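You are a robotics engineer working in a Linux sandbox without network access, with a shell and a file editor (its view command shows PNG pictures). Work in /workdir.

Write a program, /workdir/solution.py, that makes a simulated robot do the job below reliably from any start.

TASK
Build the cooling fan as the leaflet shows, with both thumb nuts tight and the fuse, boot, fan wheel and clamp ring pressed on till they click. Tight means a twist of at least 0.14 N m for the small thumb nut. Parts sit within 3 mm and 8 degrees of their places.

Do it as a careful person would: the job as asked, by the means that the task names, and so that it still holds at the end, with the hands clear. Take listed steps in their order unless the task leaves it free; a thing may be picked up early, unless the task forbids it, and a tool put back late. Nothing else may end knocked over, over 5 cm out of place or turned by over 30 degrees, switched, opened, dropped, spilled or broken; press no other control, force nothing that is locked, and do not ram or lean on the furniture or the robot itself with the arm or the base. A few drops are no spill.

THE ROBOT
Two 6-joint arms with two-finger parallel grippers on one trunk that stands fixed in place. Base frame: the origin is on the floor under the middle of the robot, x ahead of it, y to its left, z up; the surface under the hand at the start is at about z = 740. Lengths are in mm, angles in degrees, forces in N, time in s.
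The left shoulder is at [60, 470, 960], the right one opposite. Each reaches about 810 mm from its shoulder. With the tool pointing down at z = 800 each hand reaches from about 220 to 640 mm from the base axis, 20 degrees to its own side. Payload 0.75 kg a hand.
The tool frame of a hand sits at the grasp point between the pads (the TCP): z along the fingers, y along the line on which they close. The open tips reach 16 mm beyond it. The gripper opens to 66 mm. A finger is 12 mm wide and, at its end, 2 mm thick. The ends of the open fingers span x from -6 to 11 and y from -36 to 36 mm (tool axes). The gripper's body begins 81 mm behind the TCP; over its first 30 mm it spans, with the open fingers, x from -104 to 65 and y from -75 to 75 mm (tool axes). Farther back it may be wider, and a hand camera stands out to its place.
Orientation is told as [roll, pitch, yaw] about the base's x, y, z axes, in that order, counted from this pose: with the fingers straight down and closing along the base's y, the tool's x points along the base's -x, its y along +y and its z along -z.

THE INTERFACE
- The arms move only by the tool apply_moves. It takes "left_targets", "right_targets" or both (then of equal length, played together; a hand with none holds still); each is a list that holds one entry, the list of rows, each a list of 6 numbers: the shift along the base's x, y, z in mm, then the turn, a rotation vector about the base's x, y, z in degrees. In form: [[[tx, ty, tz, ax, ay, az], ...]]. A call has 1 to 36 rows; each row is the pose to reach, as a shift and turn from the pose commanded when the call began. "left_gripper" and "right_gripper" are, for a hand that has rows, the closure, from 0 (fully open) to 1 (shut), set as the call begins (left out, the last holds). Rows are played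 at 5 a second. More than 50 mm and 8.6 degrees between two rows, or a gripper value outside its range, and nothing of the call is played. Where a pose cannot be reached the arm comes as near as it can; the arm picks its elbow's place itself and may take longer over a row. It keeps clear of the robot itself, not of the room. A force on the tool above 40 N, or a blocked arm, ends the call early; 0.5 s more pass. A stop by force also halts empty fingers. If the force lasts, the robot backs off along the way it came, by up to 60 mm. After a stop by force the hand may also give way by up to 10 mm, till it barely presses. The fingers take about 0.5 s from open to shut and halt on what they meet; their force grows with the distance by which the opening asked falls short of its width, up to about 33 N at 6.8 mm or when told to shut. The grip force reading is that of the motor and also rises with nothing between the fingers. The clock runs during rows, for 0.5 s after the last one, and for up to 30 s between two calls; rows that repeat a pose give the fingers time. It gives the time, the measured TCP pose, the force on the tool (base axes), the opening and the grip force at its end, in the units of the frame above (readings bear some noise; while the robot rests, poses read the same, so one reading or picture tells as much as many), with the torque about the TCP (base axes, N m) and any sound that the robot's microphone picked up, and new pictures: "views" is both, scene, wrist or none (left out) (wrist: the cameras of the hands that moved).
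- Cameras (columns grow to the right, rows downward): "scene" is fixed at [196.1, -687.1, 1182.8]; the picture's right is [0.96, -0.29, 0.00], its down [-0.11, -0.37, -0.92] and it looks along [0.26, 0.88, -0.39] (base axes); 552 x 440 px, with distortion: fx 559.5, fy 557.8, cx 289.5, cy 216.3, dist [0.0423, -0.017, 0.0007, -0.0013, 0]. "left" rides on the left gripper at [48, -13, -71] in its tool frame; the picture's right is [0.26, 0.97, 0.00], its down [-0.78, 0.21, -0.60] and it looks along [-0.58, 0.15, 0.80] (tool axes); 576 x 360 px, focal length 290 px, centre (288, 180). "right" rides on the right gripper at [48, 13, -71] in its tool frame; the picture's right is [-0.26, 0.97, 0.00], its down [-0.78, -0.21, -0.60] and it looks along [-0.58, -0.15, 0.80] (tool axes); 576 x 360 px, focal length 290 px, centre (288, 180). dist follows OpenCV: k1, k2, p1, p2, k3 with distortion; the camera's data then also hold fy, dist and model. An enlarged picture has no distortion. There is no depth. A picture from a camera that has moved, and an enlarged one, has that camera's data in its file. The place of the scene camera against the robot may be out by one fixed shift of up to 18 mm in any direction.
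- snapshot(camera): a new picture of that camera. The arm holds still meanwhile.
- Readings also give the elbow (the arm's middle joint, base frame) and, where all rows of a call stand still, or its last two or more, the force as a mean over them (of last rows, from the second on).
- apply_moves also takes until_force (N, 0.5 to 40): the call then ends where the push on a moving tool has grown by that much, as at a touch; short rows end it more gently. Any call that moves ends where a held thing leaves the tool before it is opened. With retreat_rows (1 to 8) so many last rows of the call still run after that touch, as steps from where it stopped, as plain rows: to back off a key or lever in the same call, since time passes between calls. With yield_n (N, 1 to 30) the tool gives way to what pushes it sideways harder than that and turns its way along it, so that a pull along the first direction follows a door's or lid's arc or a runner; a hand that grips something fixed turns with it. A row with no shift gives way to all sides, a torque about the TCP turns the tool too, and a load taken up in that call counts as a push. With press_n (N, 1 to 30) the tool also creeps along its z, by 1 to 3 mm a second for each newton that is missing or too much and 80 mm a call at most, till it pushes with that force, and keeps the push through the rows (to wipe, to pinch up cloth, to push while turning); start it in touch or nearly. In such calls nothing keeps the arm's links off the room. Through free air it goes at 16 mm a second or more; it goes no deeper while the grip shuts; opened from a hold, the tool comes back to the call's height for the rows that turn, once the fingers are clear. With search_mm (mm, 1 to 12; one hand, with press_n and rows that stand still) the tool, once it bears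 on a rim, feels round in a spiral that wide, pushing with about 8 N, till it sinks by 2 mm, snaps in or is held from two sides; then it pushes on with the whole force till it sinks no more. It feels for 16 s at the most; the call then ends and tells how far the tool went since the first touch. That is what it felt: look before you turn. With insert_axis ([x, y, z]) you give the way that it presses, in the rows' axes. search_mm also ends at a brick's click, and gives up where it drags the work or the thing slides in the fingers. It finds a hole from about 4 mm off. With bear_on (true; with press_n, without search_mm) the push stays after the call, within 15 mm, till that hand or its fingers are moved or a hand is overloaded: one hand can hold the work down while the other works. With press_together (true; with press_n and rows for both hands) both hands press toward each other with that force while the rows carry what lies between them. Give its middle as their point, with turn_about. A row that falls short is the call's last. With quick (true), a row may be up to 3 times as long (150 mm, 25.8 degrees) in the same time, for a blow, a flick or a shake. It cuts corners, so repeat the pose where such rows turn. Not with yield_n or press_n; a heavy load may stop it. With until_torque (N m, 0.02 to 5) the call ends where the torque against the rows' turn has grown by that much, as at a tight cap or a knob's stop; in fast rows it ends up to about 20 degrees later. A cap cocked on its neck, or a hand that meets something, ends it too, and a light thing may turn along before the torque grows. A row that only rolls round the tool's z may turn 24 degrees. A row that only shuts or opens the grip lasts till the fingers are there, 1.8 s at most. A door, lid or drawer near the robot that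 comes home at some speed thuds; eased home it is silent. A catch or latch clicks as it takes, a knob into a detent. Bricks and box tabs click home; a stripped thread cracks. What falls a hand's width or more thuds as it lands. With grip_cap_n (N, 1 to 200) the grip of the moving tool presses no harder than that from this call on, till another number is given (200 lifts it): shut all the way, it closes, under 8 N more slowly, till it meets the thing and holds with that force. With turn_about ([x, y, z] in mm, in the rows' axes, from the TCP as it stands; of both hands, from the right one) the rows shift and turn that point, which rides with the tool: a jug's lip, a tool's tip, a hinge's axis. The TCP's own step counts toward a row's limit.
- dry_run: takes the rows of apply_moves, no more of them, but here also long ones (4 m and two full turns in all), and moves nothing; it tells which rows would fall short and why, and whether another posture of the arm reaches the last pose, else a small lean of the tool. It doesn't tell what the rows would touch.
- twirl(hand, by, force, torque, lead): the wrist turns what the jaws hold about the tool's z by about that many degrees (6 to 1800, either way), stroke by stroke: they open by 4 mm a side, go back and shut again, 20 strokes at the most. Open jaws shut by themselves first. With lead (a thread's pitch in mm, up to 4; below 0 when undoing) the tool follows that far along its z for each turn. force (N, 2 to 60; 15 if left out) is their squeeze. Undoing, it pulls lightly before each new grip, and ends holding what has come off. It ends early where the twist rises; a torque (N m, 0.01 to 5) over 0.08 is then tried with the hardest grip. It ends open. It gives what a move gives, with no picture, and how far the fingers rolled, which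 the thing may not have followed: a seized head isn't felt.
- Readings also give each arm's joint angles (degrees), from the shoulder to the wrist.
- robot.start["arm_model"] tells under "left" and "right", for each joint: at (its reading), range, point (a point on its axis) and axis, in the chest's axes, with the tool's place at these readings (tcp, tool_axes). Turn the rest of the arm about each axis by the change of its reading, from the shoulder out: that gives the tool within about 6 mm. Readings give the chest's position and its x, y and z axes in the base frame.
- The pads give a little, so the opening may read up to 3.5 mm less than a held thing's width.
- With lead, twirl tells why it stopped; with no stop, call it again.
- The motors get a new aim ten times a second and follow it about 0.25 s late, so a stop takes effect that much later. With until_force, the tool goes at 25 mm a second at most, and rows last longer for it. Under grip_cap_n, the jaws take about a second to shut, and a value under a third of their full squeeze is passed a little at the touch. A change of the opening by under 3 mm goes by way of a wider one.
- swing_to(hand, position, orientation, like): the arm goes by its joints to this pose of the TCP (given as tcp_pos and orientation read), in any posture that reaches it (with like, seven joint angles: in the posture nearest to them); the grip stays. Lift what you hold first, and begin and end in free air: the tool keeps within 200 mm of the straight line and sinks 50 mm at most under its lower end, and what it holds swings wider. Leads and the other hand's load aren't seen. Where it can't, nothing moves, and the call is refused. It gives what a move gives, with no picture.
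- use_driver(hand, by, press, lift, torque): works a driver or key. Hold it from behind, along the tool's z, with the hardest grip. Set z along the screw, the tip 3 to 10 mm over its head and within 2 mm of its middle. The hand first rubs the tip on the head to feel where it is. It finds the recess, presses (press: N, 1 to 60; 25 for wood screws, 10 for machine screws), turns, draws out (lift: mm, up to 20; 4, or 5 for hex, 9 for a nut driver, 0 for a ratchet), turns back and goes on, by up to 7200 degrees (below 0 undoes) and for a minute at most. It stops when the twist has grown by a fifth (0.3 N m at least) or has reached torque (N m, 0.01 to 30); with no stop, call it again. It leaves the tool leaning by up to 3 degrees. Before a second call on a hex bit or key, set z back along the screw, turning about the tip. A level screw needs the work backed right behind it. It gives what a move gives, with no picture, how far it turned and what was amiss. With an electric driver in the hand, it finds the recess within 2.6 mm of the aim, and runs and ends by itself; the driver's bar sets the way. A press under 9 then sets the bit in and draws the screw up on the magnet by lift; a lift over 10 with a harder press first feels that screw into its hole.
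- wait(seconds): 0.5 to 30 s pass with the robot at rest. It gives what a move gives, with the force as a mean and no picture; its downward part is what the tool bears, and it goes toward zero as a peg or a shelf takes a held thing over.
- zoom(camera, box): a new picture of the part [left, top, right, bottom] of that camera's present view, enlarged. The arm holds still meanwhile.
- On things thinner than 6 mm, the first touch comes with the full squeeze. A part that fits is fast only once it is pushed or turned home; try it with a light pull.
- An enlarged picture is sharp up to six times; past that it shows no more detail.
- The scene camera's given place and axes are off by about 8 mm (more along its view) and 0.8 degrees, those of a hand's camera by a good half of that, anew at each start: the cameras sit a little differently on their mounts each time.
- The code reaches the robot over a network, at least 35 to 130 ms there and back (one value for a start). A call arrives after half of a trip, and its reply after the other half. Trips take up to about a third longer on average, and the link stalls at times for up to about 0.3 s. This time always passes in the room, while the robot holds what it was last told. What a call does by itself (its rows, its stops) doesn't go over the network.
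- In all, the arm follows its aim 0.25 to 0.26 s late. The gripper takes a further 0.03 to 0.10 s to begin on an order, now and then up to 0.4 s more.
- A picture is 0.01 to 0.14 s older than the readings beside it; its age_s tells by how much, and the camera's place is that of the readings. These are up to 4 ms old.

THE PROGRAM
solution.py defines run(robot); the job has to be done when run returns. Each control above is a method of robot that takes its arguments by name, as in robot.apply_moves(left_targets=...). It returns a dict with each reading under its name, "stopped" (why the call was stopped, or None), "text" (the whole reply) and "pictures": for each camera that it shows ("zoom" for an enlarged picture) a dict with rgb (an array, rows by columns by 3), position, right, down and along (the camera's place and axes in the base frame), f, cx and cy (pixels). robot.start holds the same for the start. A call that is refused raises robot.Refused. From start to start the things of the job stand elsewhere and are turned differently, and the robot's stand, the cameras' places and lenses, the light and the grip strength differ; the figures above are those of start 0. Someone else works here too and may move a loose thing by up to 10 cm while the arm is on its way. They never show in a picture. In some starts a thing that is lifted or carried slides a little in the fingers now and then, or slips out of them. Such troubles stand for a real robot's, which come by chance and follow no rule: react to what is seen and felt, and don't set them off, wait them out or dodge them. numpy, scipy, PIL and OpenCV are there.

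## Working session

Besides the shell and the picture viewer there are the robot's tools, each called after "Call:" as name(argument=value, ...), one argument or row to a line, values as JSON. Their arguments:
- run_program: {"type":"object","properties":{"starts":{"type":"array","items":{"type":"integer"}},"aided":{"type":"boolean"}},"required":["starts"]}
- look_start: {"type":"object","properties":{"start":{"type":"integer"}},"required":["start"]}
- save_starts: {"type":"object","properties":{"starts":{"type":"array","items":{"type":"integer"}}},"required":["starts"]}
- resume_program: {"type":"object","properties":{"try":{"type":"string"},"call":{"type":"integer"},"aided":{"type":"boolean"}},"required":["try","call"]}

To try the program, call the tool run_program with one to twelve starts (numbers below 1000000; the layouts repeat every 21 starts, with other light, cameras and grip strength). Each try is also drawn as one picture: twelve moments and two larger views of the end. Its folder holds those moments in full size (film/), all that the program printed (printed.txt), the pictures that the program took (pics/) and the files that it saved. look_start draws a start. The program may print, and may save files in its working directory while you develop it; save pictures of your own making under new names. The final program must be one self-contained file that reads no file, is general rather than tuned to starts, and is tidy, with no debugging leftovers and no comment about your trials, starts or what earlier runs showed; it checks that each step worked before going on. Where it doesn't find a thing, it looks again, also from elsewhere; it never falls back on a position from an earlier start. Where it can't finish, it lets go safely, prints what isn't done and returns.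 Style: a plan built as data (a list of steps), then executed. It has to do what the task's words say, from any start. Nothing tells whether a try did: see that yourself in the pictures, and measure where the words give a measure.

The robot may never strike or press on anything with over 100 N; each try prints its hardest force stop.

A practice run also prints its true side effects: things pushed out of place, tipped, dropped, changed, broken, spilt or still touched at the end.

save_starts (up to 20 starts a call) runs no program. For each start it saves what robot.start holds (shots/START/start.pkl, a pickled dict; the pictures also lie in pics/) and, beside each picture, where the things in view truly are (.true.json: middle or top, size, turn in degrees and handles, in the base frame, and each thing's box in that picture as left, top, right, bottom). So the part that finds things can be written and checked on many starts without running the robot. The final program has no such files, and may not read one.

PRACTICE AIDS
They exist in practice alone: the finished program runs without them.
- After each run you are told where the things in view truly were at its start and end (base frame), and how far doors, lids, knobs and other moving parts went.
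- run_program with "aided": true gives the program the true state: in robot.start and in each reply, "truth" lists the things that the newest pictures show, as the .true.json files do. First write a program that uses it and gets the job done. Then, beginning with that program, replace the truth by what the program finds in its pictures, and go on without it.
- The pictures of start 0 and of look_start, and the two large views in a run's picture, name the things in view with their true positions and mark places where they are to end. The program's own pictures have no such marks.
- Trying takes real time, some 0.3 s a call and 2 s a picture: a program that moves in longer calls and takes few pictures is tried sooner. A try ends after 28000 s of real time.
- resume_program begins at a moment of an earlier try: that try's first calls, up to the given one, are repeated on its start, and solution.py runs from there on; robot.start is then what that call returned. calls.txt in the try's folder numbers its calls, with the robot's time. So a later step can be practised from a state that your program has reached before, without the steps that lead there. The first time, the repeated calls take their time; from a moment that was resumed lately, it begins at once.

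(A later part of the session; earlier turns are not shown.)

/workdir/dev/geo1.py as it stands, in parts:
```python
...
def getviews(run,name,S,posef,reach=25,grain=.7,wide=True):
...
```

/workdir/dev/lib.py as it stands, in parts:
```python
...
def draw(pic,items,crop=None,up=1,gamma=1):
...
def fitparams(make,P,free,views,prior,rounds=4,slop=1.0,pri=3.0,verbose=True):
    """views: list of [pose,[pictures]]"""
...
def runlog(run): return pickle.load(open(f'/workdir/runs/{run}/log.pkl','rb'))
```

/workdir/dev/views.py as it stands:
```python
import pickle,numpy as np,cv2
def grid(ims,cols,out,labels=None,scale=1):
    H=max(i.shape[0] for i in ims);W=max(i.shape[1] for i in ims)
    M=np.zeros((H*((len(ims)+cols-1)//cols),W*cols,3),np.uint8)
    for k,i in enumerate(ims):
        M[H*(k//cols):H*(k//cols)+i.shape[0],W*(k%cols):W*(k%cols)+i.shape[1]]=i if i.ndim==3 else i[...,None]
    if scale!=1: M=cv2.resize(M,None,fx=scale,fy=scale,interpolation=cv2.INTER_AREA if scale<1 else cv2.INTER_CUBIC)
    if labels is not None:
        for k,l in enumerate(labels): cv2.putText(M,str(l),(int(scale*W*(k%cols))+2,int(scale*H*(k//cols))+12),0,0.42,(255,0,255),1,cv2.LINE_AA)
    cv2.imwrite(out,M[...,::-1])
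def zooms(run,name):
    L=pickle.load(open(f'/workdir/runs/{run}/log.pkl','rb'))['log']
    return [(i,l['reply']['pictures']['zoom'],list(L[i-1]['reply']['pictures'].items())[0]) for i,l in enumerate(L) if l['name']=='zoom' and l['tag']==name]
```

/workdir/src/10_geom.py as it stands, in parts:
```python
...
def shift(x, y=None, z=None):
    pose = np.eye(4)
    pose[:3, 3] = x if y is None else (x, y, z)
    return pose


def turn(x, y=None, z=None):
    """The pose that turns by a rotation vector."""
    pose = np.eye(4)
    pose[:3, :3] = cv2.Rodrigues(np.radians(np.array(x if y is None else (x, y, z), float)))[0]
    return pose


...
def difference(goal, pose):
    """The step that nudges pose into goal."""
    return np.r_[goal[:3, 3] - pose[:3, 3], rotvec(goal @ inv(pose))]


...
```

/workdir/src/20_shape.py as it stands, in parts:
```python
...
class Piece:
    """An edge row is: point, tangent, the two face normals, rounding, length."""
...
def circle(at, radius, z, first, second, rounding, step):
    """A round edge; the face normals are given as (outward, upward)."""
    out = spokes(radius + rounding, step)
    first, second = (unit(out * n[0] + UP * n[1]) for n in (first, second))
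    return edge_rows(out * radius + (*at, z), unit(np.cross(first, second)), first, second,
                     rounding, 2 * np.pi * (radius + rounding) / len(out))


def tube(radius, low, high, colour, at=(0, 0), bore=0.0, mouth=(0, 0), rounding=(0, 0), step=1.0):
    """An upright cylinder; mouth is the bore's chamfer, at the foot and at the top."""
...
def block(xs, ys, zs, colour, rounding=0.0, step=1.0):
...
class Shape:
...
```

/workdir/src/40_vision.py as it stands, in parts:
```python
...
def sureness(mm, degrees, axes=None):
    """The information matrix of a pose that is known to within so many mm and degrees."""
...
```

View /workdir/start0/pics/000_scene.png

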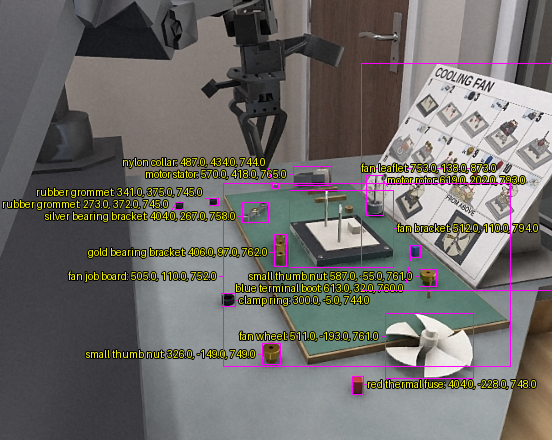

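```bash
cd /workdir/dev && python -c "
from lib import *
for r in ['007_start0','007_start1','007_start9','007_start11']:
    L=runlog(r)
    import collections
    print(r,collections.Counter(l['tag'] for l in L['log'] if l['name']=='zoom'))
for t in runlog('007_start0')['start']['truth']: print(t)
ims=[];lab=[]
for r in ['007_start0','007_start1','007_start9','007_start11']:
    for i,z,w in zooms(r,'motor stator'): ims.append(z['rgb']); lab.append((r,i))
grid(ims,4,'/tmp/a.png',lab,scale=.75)
"
```

```text
007_start0 Counter({'silver bearing bracket': 6, 'nylon collar': 6, 'small thumb nut': 6, 'red thermal fuse': 6, 'rubber grommet': 5, 'motor stator': 5, 'gold bearing bracket': 5, 'fan bracket': 5, 'fan wheel': 5, 'clamp ring': 5, 'motor rotor': 3, 'blue terminal boot': 1})
007_start1 Counter({'fan wheel': 6, 'rubber grommet': 5, 'motor rotor': 5, 'motor stator': 3, 'blue terminal boot': 1})
007_start9 Counter({'motor stator': 6, 'gold bearing bracket': 6, 'fan wheel': 4})
007_start11 Counter({'motor stator': 6, 'small thumb nut': 5, 'fan wheel': 5, 'clamp ring': 5})
{'name': 'rubber grommet', 'centre': [341.0, 375.0, 745.0], 'size': [16.0, 15.0, 10.0], 'yaw': -12.0, 'tilt': 0, 'foot_top_z': [740.0, 750.0]}
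{'name': 'rubber grommet', 'centre': [273.0, 372.0, 745.0], 'size': [16.0, 15.0, 10.0], 'yaw': -56.0, 'tilt': 0, 'foot_top_z': [740.0, 750.0]}
{'name': 'silver bearing bracket', 'centre': [404.0, 267.0, 758.0], 'size': [79.0, 19.0, 12.0], 'yaw': -134.0, 'tilt': 0, 'foot_top_z': [752.0, 764.0]}
{'name': 'motor stator', 'centre': [570.0, 418.0, 765.0], 'size': [80.0, 74.0, 39.0], 'yaw': -119.0, 'tilt': 15, 'foot_top_z': [732.0, 797.0]}
{'name': 'motor rotor', 'centre': [619.0, 202.0, 793.0], 'size': [30.0, 30.0, 82.0], 'yaw': 175.0, 'tilt': 0, 'foot_top_z': [752.0, 834.0]}
{'name': 'nylon collar', 'centre': [487.0, 434.0, 744.0], 'size': [13.0, 12.0, 8.0], 'yaw': 128.0, 'tilt': 0, 'foot_top_z': [740.0, 748.0]}
{'name': 'gold bearing bracket', 'centre': [406.0, 97.0, 762.0], 'size': [79.0, 18.0, 21.0], 'yaw': 75.0, 'tilt': 0, 'foot_top_z': [752.0, 773.0]}
{'name': 'small thumb nut', 'centre': [326.0, -149.0, 749.0], 'size': [22.0, 22.0, 19.0], 'yaw': -47.0, 'tilt': 0, 'foot_top_z': [740.0, 759.0]}
{'name': 'small thumb nut', 'centre': [587.0, -55.0, 761.0], 'size': [22.0, 22.0, 19.0], 'yaw': -121.0, 'tilt': 0, 'foot_top_z': [752.0, 771.0]}
{'name': 'red thermal fuse', 'centre': [404.0, -228.0, 748.0], 'size': [11.0, 11.0, 17.0], 'yaw': -15.0, 'tilt': 0, 'foot_top_z': [740.0, 757.0]}
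{'name': 'blue terminal boot', 'centre': [613.0, 32.0, 760.0], 'size': [11.0, 11.0, 17.0], 'yaw': 100.0, 'tilt': 0, 'foot_top_z': [752.0, 769.0]}
{'name': 'fan wheel', 'centre': [511.0, -193.0, 761.0], 'size': [104.0, 104.0, 41.0], 'yaw': -176.0, 'tilt': 5, 'foot_top_z': [736.0, 786.0]}
{'name': 'clamp ring', 'centre': [300.0, -5.0, 744.0], 'size': [20.0, 19.0, 9.0], 'yaw': 11.0, 'tilt': 0, 'foot_top_z': [740.0, 749.0]}
{'name': 'fan bracket', 'centre': [512.0, 110.0, 794.0], 'size': [150.0, 130.0, 85.0], 'yaw': -90.0, 'tilt': 0, 'foot_top_z': [752.0, 837.0]}
{'name': 'fan job board', 'centre': [505.0, 110.0, 752.0], 'size': [560.0, 280.0, 24.0], 'yaw': -90.0, 'tilt': 0, 'foot_top_z': [740.0, 764.0]}
{'name': 'fan leaflet', 'centre': [753.0, 138.0, 873.0], 'size': [420.0, 193.0, 265.0], 'yaw': -90.0, 'tilt': 0, 'foot_top_z': [740.0, 1005.0]}
```

View /tmp/a.png

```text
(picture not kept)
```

```bash
cd /workdir/dev && cat > geo2.py <<'EOF'
from geo1 import *
import inspect
def stator(x0=-19,x1=19,y=40,h=16,br=15.5,hr=3,hy=32,lx=44,ly=29,lz0=0,lz1=16,fx0=20,fx1=52,fy0=16,fy1=18,fz0=-8,fz1=24,cx0=23,cx1=50,cz0=-6,cz1=21,cr=3,px0=30,px1=46,pz=23,tx=38,tw=2.4,ty=10,tz=31,tt=.4):
    P=[block((x0,x1),(-y,y),(0,h),'iron',step=2),block((cx0,cx1),(-fy0-1,fy0+1),(cz0,cz1),'copper',cr,step=2),block((px0,px1),(-fy0-1,fy0+1),(cz1-1,pz),'cream',step=2)]
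    E=[circle((0,0),br,h,(-.01,1),(0,1),0,2)]
    for s in(-1,1):
        P+=[block((x1-1,lx),(s*(fy1-1),s*ly),(lz0,lz1),'iron',step=2),block((fx0,fx1),(s*fy0,s*fy1),(fz0,fz1),'cream',step=2),block((tx-tw,tx+tw),(s*ty-tt,s*ty+tt),(pz,tz),'brass')]
        E.append(circle((0,s*hy),hr,h,(-.01,1),(0,1),0,1))
    return Shape(*P,Piece(np.vstack(E)))
def defaults(f): return {k:v.default for k,v in inspect.signature(f).parameters.items()}
if __name__=='__main__':
    S=stator()
    def pf(t):
        out=[]
        for yaw in (t['yaw']+90,t['yaw']-90):
            for d in range(0,360,30):
                out.append(shift(t['centre'])@turn(0,0,yaw)@turn(t['tilt']*np.cos(np.radians(d)),t['tilt']*np.sin(np.radians(d)),0)@shift(-17,0,-11))
        return out
    V=[]
    for r in ['007_start0','007_start9','007_start11']: V+=getviews(r,'motor stator',S,pf,wide=False)
    pickle.dump(V,open('/tmp/Vst.pkl','wb'))
    grid([draw(v[1][0],[(S,v[0])],crop=(360,360)) for v in V],5,'/tmp/a.png')
EOF
time python geo2.py
```

```text
real	0m7.073s
user	0m6.579s
sys	0m0.574s
```

View /tmp/a.png

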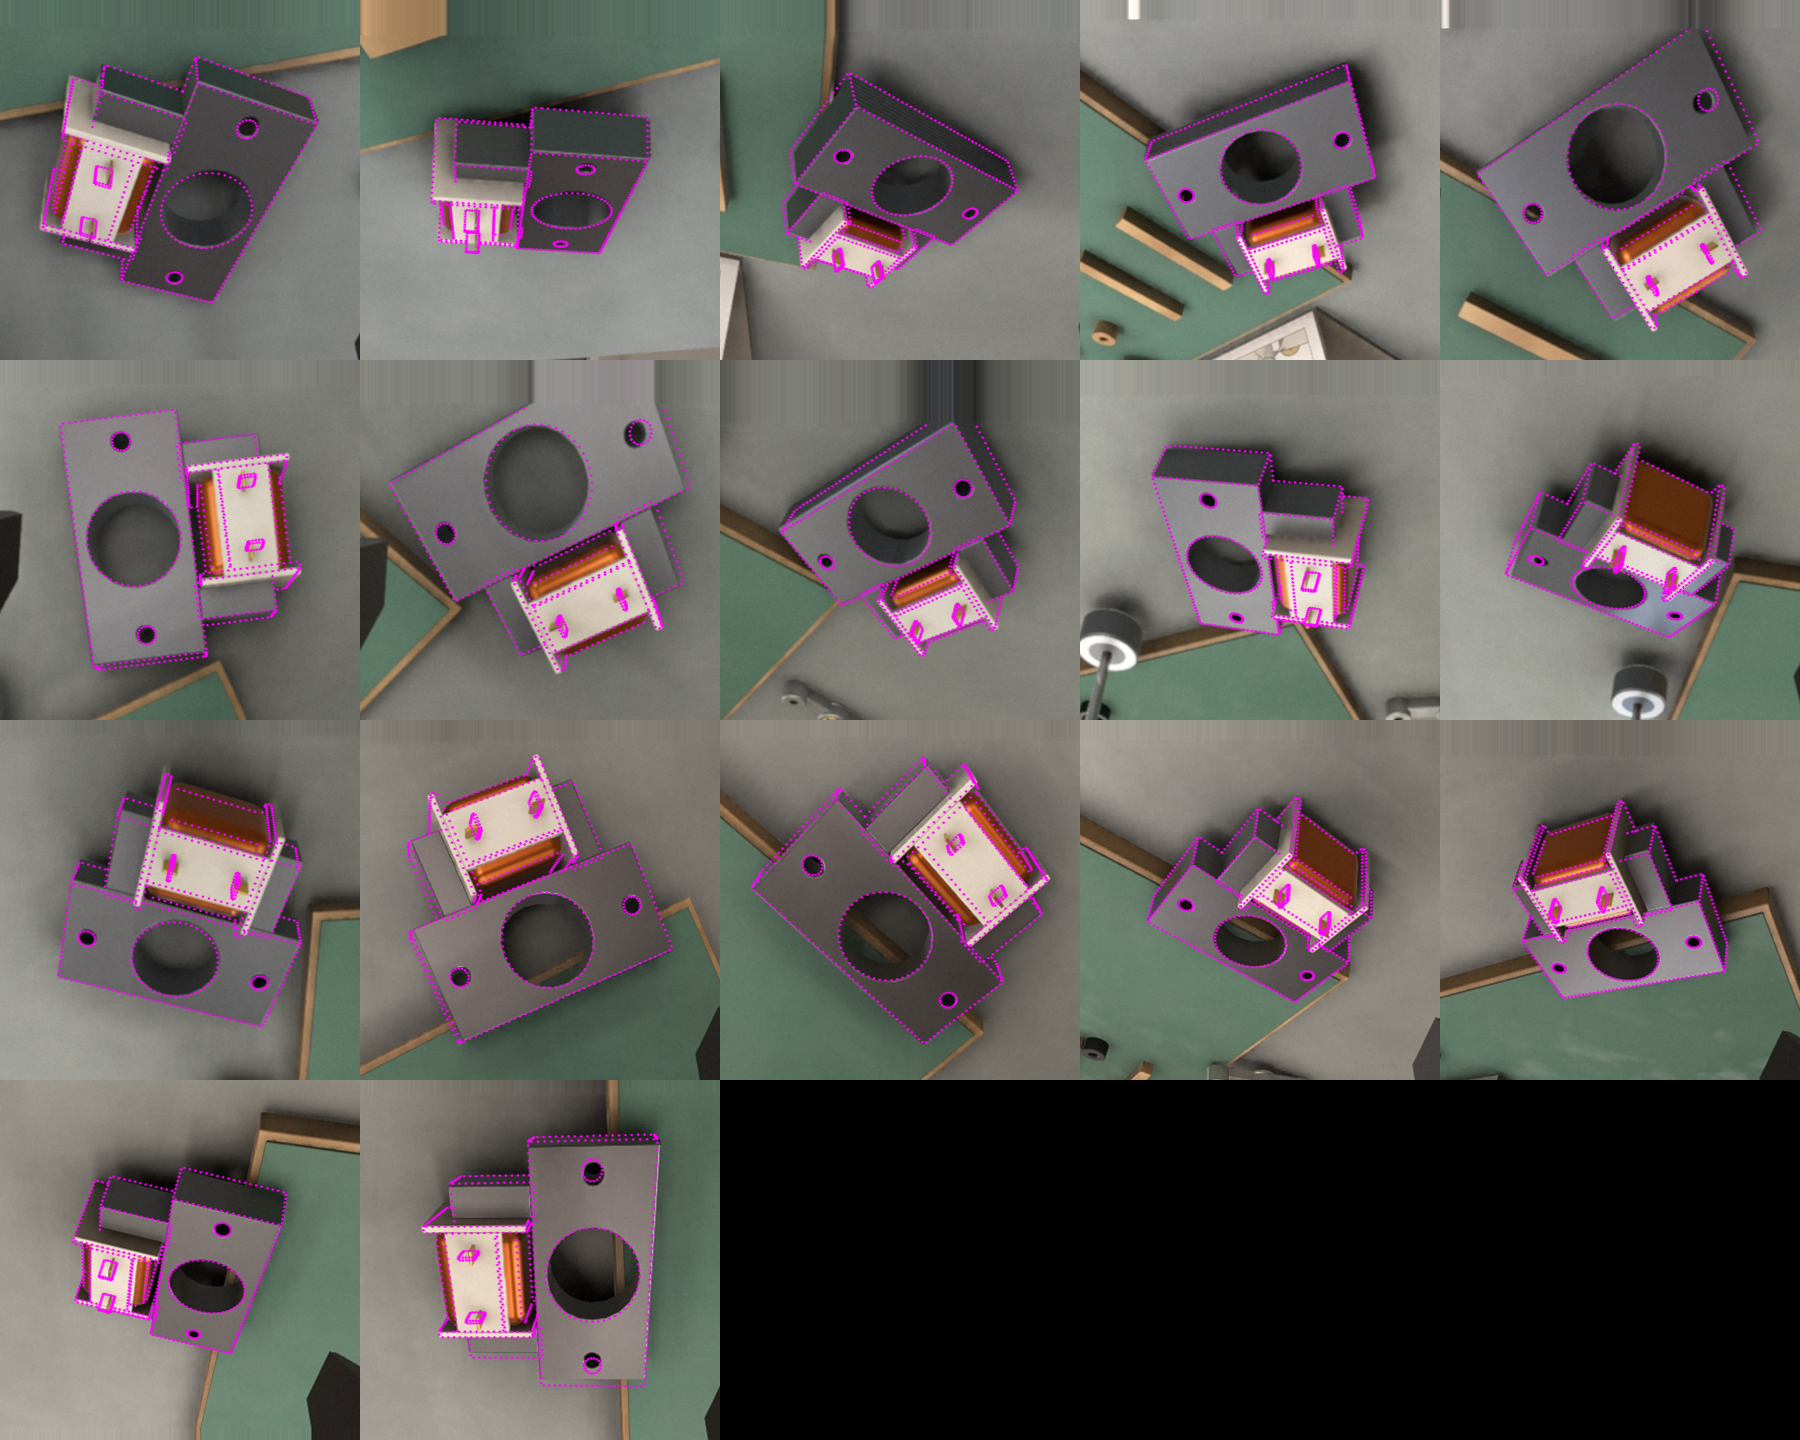

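```bash
cd /workdir/dev && sed -i 's/block((tx-tw,tx+tw),(s\*ty-tt,s\*ty+tt)/block((tx-tt,tx+tt),(s*ty-tw,s*ty+tw)/' geo2.py && cat > /tmp/t.py <<'EOF'
from geo2 import *
V=pickle.load(open('/tmp/Vst.pkl','rb'))
P=defaults(stator); P.update(fx1=54,px0=29,px1=45)
P=fitparams(stator,P,[k for k in P if k not in('y','tt')],V,sureness(20,10),rounds=6,slop=2.5,verbose=False)
P=fitparams(stator,P,[k for k in P if k not in('y',)],V,sureness(20,10),rounds=6,slop=1.2)
S=stator(**P)
grid([draw(v[1][0],[(S,v[0])],crop=(540,540),up=1.5,gamma=.7) for v in [V[i] for i in (0,1,2,8,9,13)]],3,'/tmp/a.png')
EOF
time PYTHONPATH=. python /tmp/t.py
```

```text
Traceback (most recent call last):
  File "/tmp/t.py", line 1, in <module>
    from geo2 import *
  File "/workdir/dev/geo2.py", line 1, in <module>
    from geo1 import *
  File "/workdir/dev/geo1.py", line 1, in <module>
    from lib import *
  File "/workdir/dev/lib.py", line 5, in <module>
    for _f in sorted(glob.glob('/workdir/src/*.py')): exec(compile(open(_f).read(),_f,'exec'),_m.__dict__)
                                                      ~~~~^^^^^^^^^^^^^^^^^^^^^^^^^^^^^^^^^^^^^^^^^^^^^^^^
  File "/workdir/src/10_geom.py", line 4, in <module>
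    import cv2
ModuleNotFoundError: No module named 'cv2'

real	0m0.066s
user	0m0.046s
sys	0m0.019s
```

View /tmp/a.png

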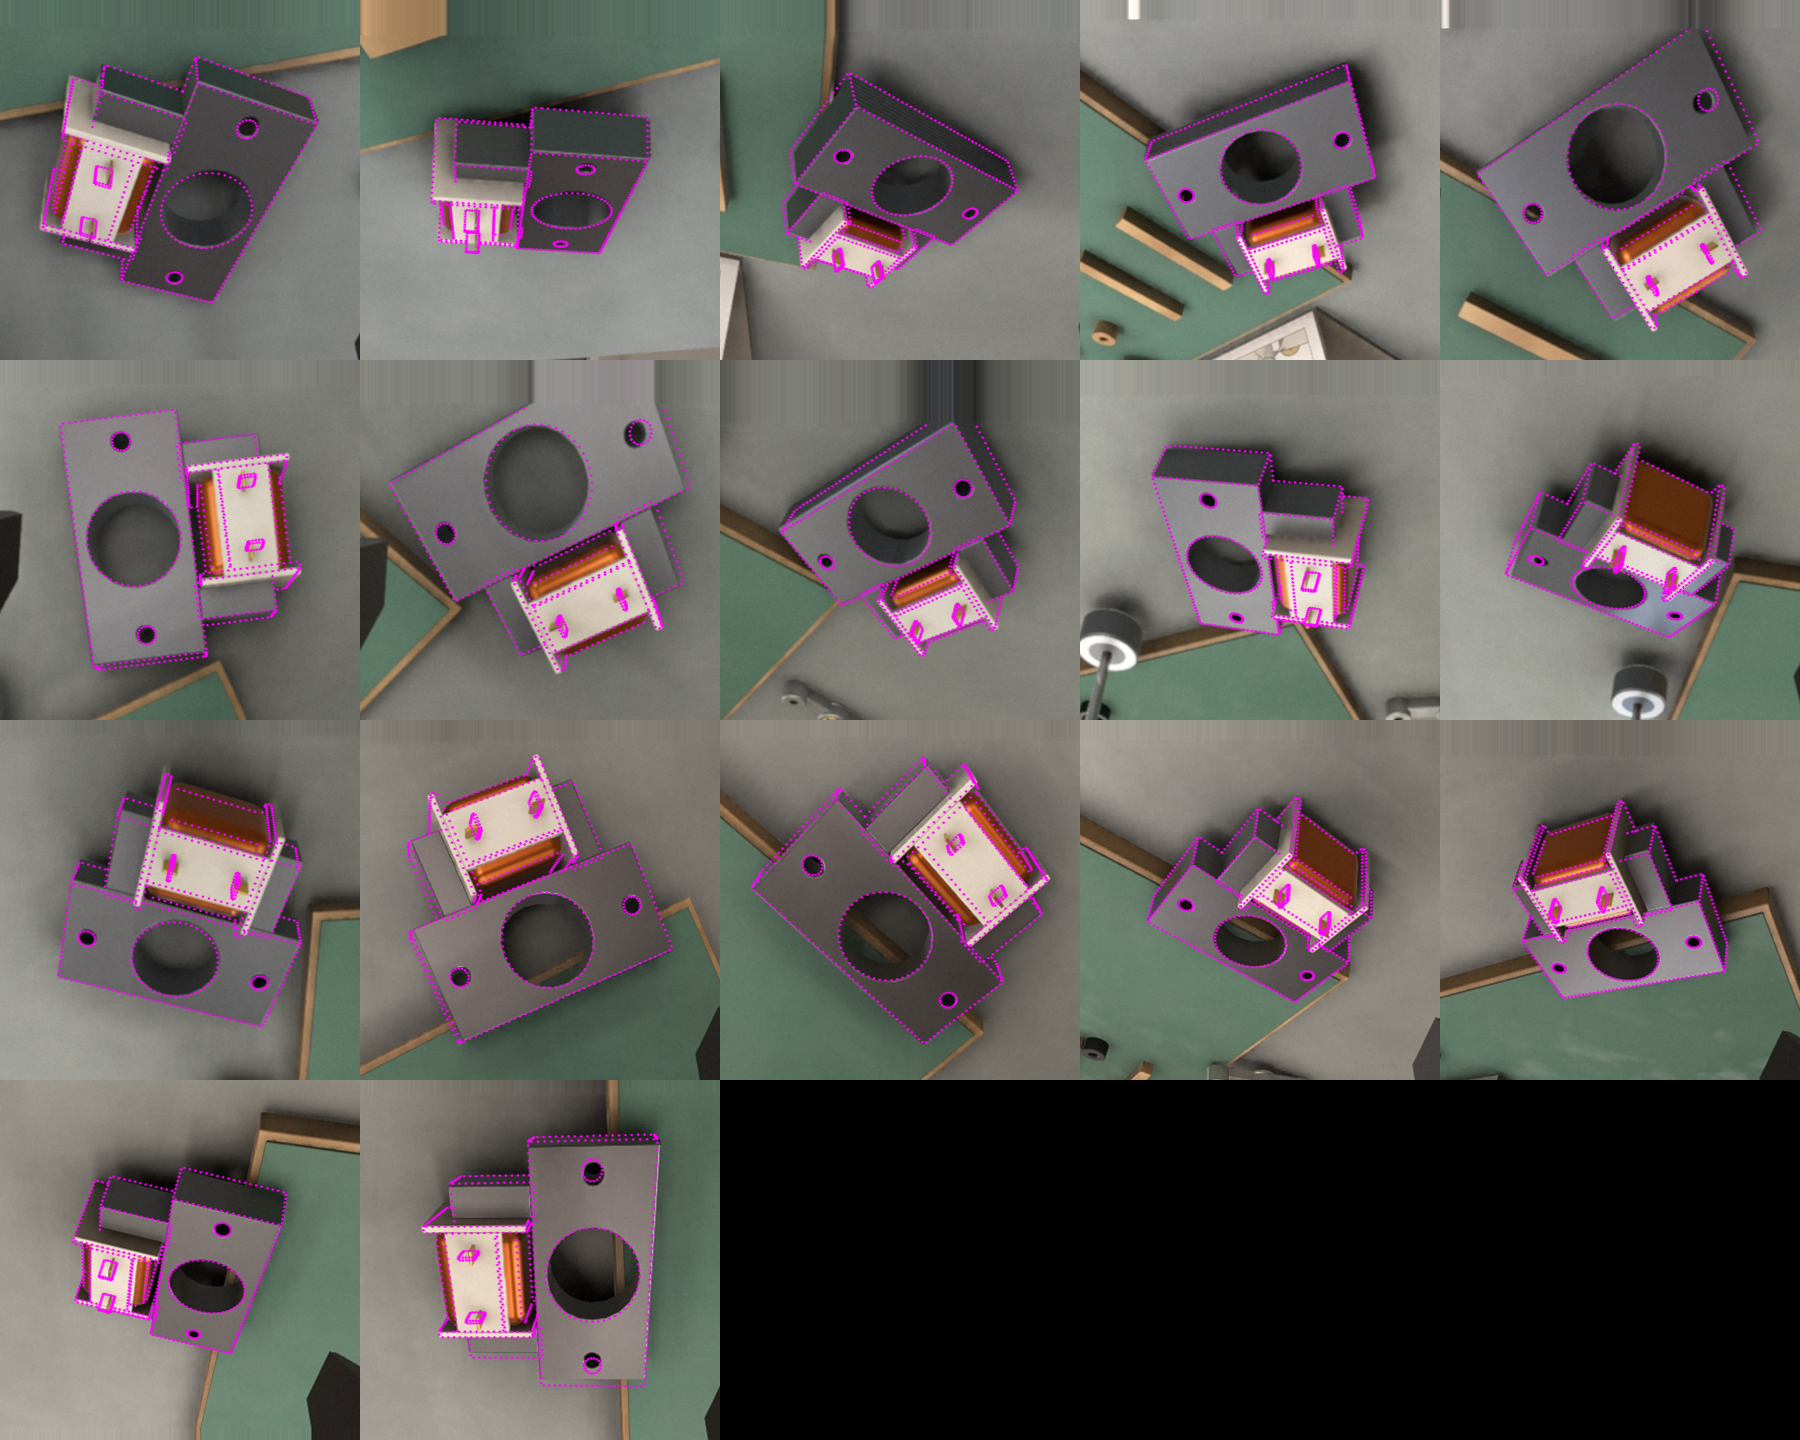

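```bash
cd /workdir/dev; time python - < /tmp/t.py
```

```text
scores [0.71 0.72 0.67 0.73 0.77 0.71 0.7  0.73 0.7  0.65 0.68 0.75 0.67 0.7  0.72 0.74 0.75]
x0=-19.84(0.02), x1=20.00(0.02), h=15.56(0.05), br=15.64(0.02), hr=2.96(0.02), hy=32.06(0.04), lx=45.86(0.04), ly=28.93(0.02), lz0=-0.43(0.07), lz1=15.41(0.06), fx0=20.85(0.05), fx1=54.08(0.04), fy0=18.37(0.01), fy1=19.12(0.01), fz0=-7.89(0.09), fz1=23.53(0.06), cx0=23.33(0.04), cx1=51.60(0.04), cz0=-10.04(0.10), cz1=24.52(0.06), cr=7.56(0.10), px0=28.77(0.03), px1=47.29(0.03), pz=23.70(0.06), tx=38.13(0.03), tw=2.24(0.03), ty=11.02(0.03), tz=30.53(0.08), tt=0.31(0.02)
real	0m16.253s
user	0m16.238s
sys	0m0.164s
```

```bash
cd /workdir/dev && python - <<'EOF'
from geo2 import *
V=pickle.load(open('/tmp/Vst.pkl','rb'))
P=defaults(stator); P.update(x0=-20,x1=20,br=15.7,lx=46,fx0=21,fx1=54,fy0=17,fy1=19,cx0=24,cx1=52,cz1=22,px0=29,px1=47,pz=24,ty=11)
P=fitparams(stator,P,['fy0','fy1','cx0','cx1','cz0','cz1','tw','tt','tz','pz','fz1'],V,sureness(20,10),rounds=5,slop=1.5)
S=stator(**P)
grid([draw(v[1][0],[(S,v[0])],crop=(540,500),up=1.7,gamma=.7) for v in [V[i] for i in (0,8,9)]],3,'/tmp/a.png')
ims=[];lab=[]
for r,n in [('007_start0','silver bearing bracket'),('007_start0','gold bearing bracket'),('007_start9','gold bearing bracket'),('007_start1','motor rotor')]:
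    for i,z,w in zooms(r,n)[:4]: ims.append(z['rgb'][:,60:-60]); lab.append((r,i))
grid(ims,4,'/tmp/b.png',lab,scale=.85)
EOF
```

```text
scores [0.69 0.64 0.66 0.66 0.78 0.67 0.72 0.69 0.68 0.62 0.65 0.73 0.69 0.69 0.72 0.71 0.74]
fy0=17.63(0.02), fy1=19.10(0.01), cx0=23.66(0.03), cx1=50.98(0.02), cz0=-7.50(0.08), cz1=23.04(0.05), tw=2.30(0.03), tt=0.23(0.02), tz=31.34(0.07), pz=24.29(0.03), fz1=24.12(0.04)
```

View /tmp/a.png

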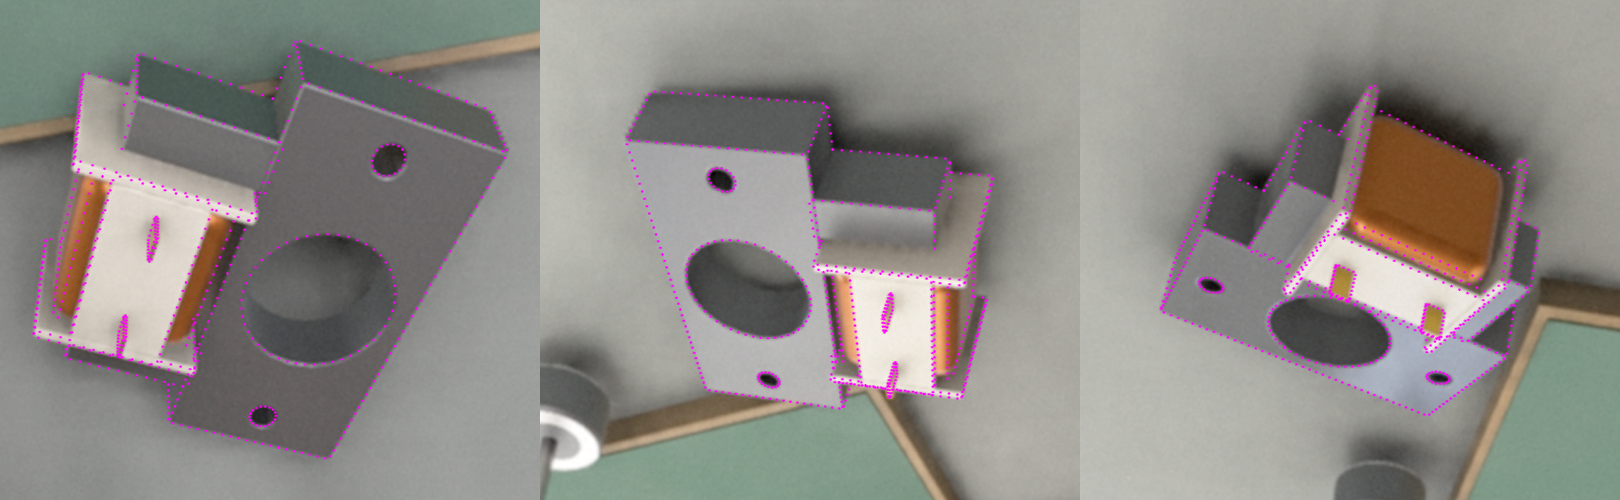

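View /tmp/b.png

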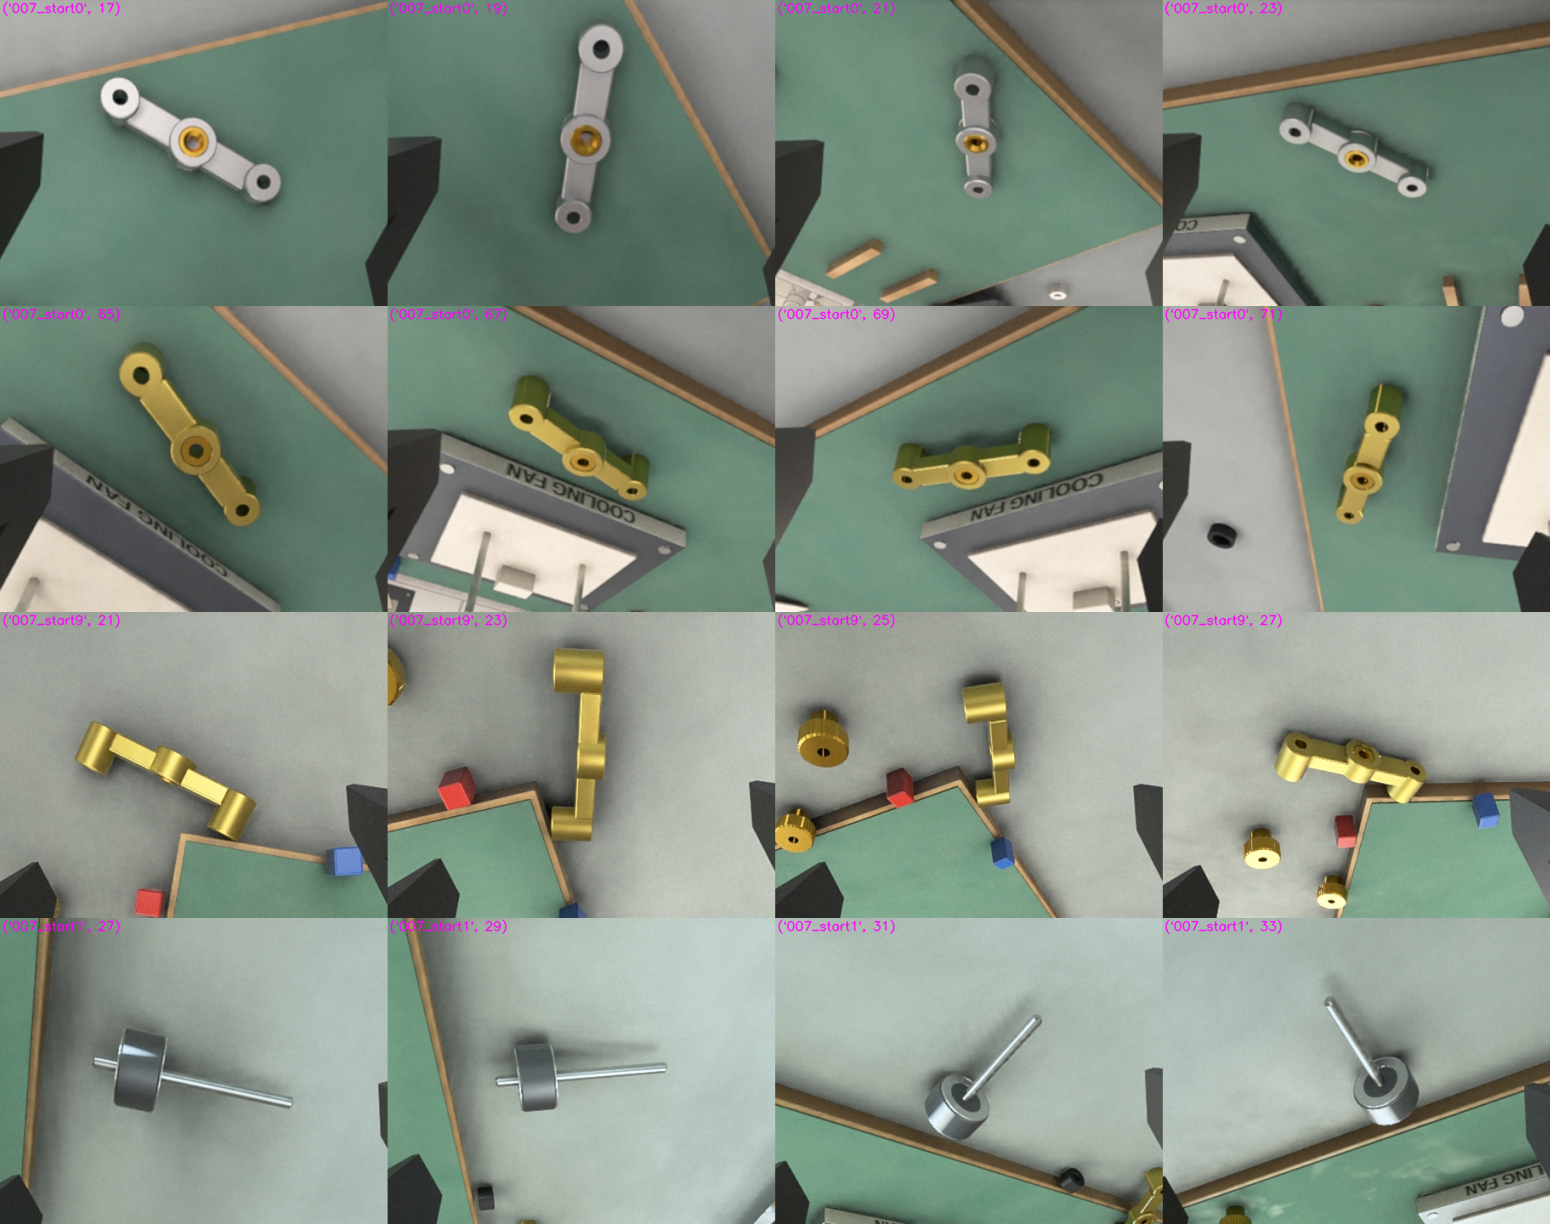

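```bash
cd /workdir/dev && cat > geo3.py <<'EOF'
from geo2 import *
def silver(er=7.5,eh=12,hr=2.8,cr=9.3,c0=0,c1=12,bw=5.5,b0=2,b1=10,br=5.5,hy=32):
    return Shape(*[tube(er,0,eh,'silver',(0,s*hy),bore=hr,rounding=(.5,.5)) for s in(-1,1)],tube(cr,c0,c1,'silver',bore=2.8,mouth=(0,br-2.8),rounding=(.5,.5)),
      *[block((-bw,bw),(s*6,s*28),(b0,b1),'silver',.8) for s in(-1,1)])
def gold(er=7.5,eh=20,hr=2.8,cr=9,c0=10,c1=21,bw=5.5,b0=13,b1=20,br=2.8,hy=32):
    return Shape(*[tube(er,0,eh,'silver',(0,s*hy),bore=hr,rounding=(.5,.5)) for s in(-1,1)],tube(cr,c0,c1,'silver',bore=br,rounding=(.5,.5)),
      *[block((-bw,bw),(s*6,s*28),(b0,b1),'silver',.8) for s in(-1,1)])
def rotor(r=15,z0=9,z1=26,sr=2.5,top=82,ir=8):
    return Shape(tube(r,z0,z1,'iron',rounding=(.8,.8)),tube(sr,0,top,'steel',rounding=(.6,.6)),Piece(circle((0,0),ir,z1,(-.01,1),(0,1),0,1)))
def ring(r=8,h=10,b=2.8,m=1,ro=.6):
    return Shape(tube(r,0,h,'black',bore=b,mouth=(m,m),rounding=(ro,ro),step=.7))
def nut(r=11,z=9,h=19,hr=6,b=2.6):
    return Shape(tube(r,z,h,'brass',bore=b,rounding=(.6,.6)),tube(hr,0,z+1,'brass',bore=2.5,mouth=(1.5,0)))
def box(a=5.5,b=5.5,h=17,ro=1):
    return Shape(block((-a,a),(-b,b),(0,h),'red',ro,step=.7))
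def posesof(h,yaws=(90,),dirs=12):
    def pf(t):
        return [shift(t['centre'])@turn(0,0,t['yaw']+y)@turn(t['tilt']*np.cos(d),t['tilt']*np.sin(d),0)@shift(0,0,-h/2) for y in yaws for d in (np.arange(dirs)*2*np.pi/dirs if t['tilt'] else [0])]
    return pf
if __name__=='__main__':
  ims=[]
  for f,name,runs,h,fixed,kw in [(silver,'silver bearing bracket',['0'],12,['hy'],{}),(gold,'gold bearing bracket',['0','9'],21,['hy'],{}),(rotor,'motor rotor',['0','1'],82,['top'],{}),
     (ring,'rubber grommet',['0'],10,['r','b'],{}),(ring,'nylon collar',['0'],8,['r','b'],dict(r=6.3,h=8,m=.3)),(ring,'clamp ring',['0','11'],9,['r','b'],dict(r=10,h=9,b=5.5,m=.5)),(nut,'small thumb nut',['0','11'],19,['r'],{}),(box,'red thermal fuse',['0'],17,['h'],{})]:
    P={**defaults(f),**kw}; V=[]
    for r in runs: V+=getviews('007_start'+r,name,f(**P),posesof(h,dirs=36),wide=False,grain=.4)
    print(name)
    P=fitparams(f,P,[k for k in P if k not in fixed],V,sureness(20,10),rounds=6,slop=1.0)
    print(np.array([difference(v[0],v[2])[:3]@v[1][0].camera[:3,:3] for v in V])[:,2])
    S=f(**P)
    ims+=[draw(v[1][0],[(S,v[0])],crop=(330,330),up=1.2,gamma=.7) for v in (V[0],V[2],V[-1])]
  grid(ims,6,'/tmp/a.png',scale=.9)
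EOF
time python geo3.py
```

```text
silver bearing bracket
scores [0.69 0.75 0.56 0.73 0.72 0.63]
er=7.37(0.02), eh=12.33(0.15), hr=2.61(0.04), cr=9.27(0.03), c0=0.88(0.18), c1=10.70(0.16), bw=5.77(0.02), b0=-1.05(0.16), b1=7.92(0.15), br=5.76(0.04)
[-2.96 -8.6  -8.69 -2.5  -2.72 -0.14]
gold bearing bracket
scores [0.72 0.76 0.77 0.64 0.78 0.69 0.78 0.65 0.73 0.74 0.5 ]
er=7.43(0.02), eh=18.36(0.07), hr=2.62(0.04), cr=9.36(0.03), c0=10.35(0.07), c1=21.43(0.08), bw=5.96(0.02), b0=10.41(0.06), b1=18.43(0.07), br=2.54(0.07)
[-2.73 -4.69 -2.06  1.76 -2.67  1.58  2.07  4.95 14.07 26.39 25.68]
motor rotor
scores [0.68 0.69 0.68 0.54 0.65 0.74 0.76 0.75]
r=14.84(0.05), z0=10.36(0.14), z1=26.74(0.12), sr=2.17(0.02), ir=8.86(0.06)
[ -4.45  -6.06  -1.74 -29.72 -37.35  -2.43  34.71  25.26]
rubber grommet
scores [0.9  0.93 0.95 0.95 0.88]
h=8.63(0.11), m=-0.01(0.02), ro=-0.31(0.11)
[-3.9  -5.53 -6.11 -3.3  -0.47]
nylon collar
scores [0.85 0.88 0.86 0.88 0.9  0.9 ]
h=7.02(0.11), m=-0.08(0.02), ro=-0.71(0.12)
[ -8.81  -7.8  -22.9   -4.8   -5.3   -5.56]
clamp ring
scores [0.88 0.88 0.88 0.86 0.88 0.88 0.88 0.88 0.7  0.9 ]
h=7.76(0.05), m=1.15(0.02), ro=-0.71(0.06)
[-4.71 -3.24 -3.07  0.98 -8.92  4.25  5.72  7.1  10.93  7.41]
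small thumb nut
scores [0.89 0.72 0.76 0.73 0.77 0.72 0.81 0.73 0.72 0.77 0.7 ]
z=8.82(0.04), h=18.62(0.05), hr=6.55(0.01), b=2.92(0.02)
[ 1.01 -1.11 -2.47 -5.24 -1.33 -9.   14.25  1.64  0.98  8.76  4.55]
red thermal fuse
scores [0.92 0.9  0.9  0.89 0.92 0.85]
a=5.70(0.04), b=5.59(0.04), ro=1.01(0.16)
[-12.38  -5.01  -0.41  -0.65   1.88  -5.74]
real	0m15.448s
user	0m15.138s
sys	0m0.516s
```

View /tmp/a.png

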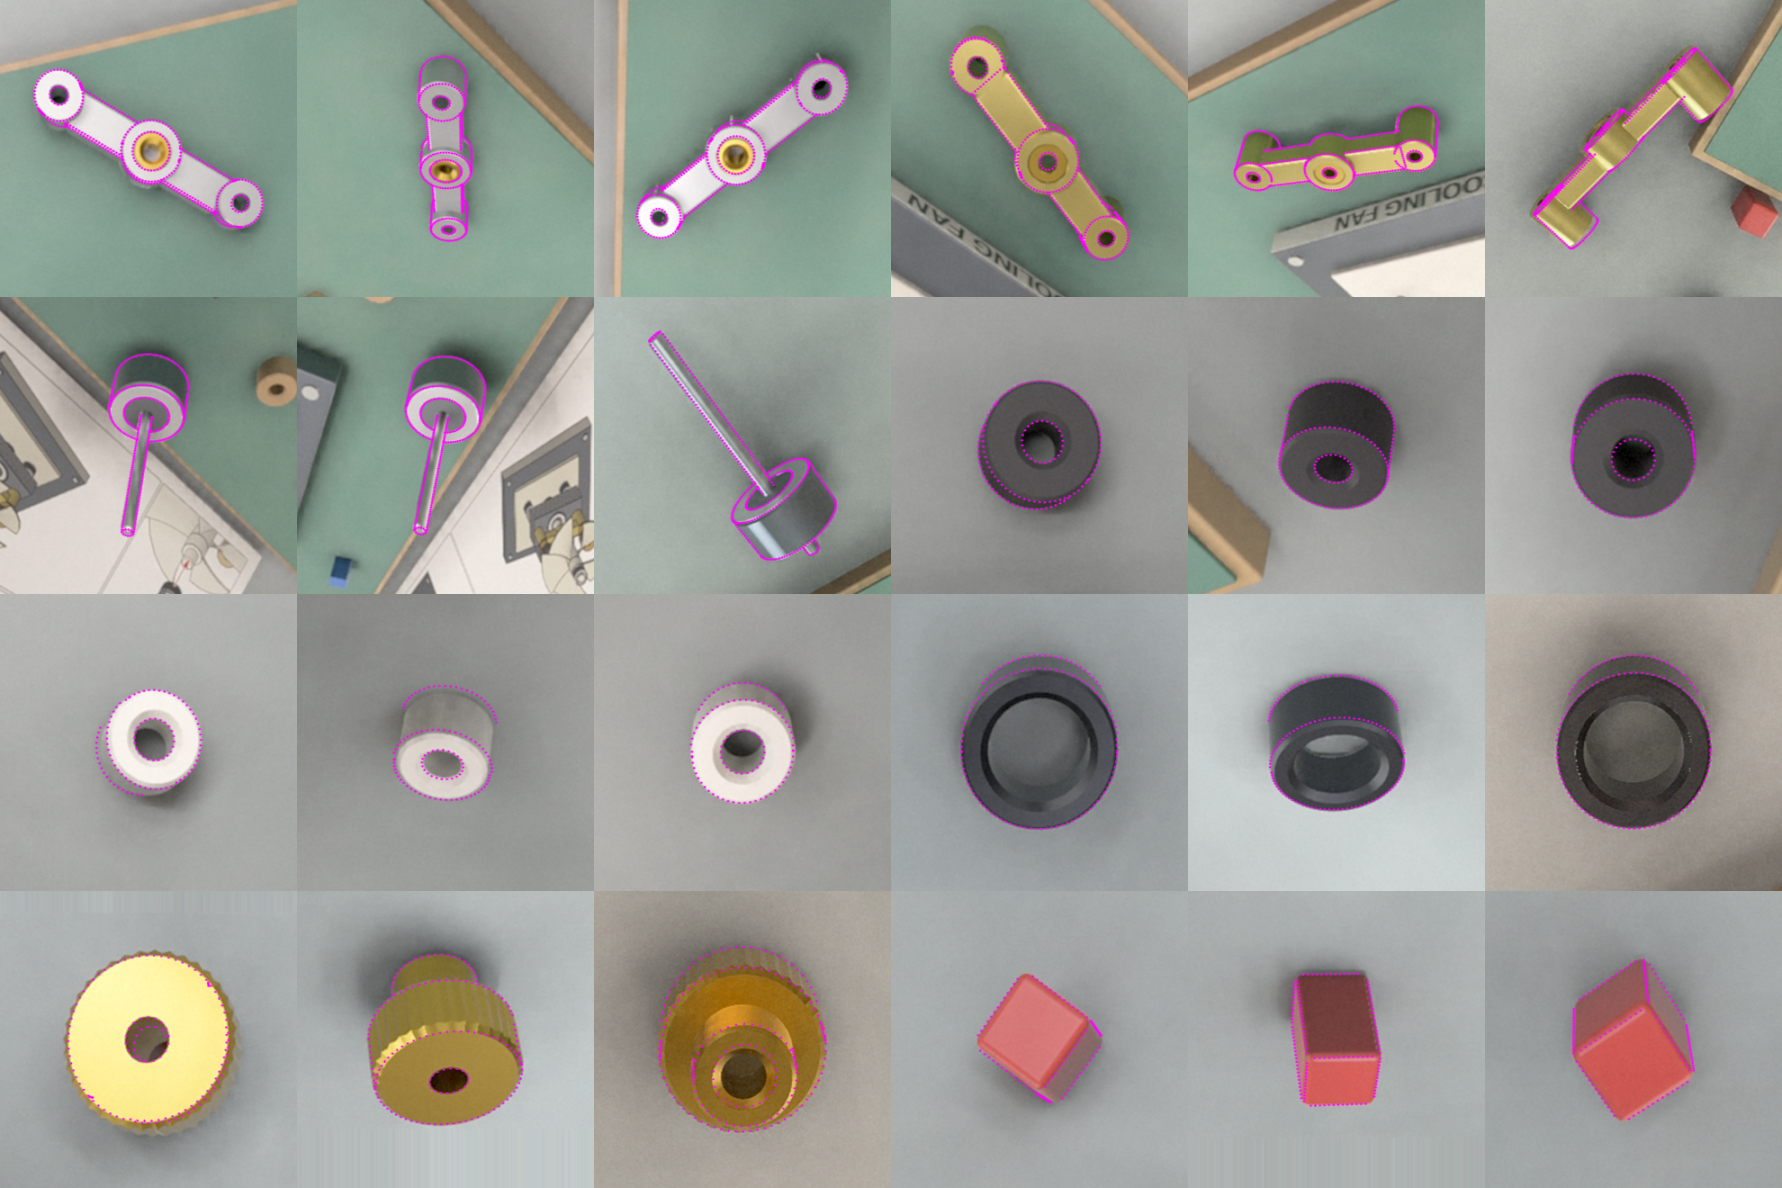

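```bash
cd /workdir/dev && python - <<'EOF'
from lib import *
ims=[];lab=[]
for r in ['007_start0','007_start9','007_start11']:
    for i,z,w in zooms(r,'fan wheel')[:4]: ims.append(z['rgb'][:,60:-60]); lab.append((r,i))
grid(ims,4,'/tmp/b.png',lab,scale=.9)
EOF
```

```text
(no output)
```

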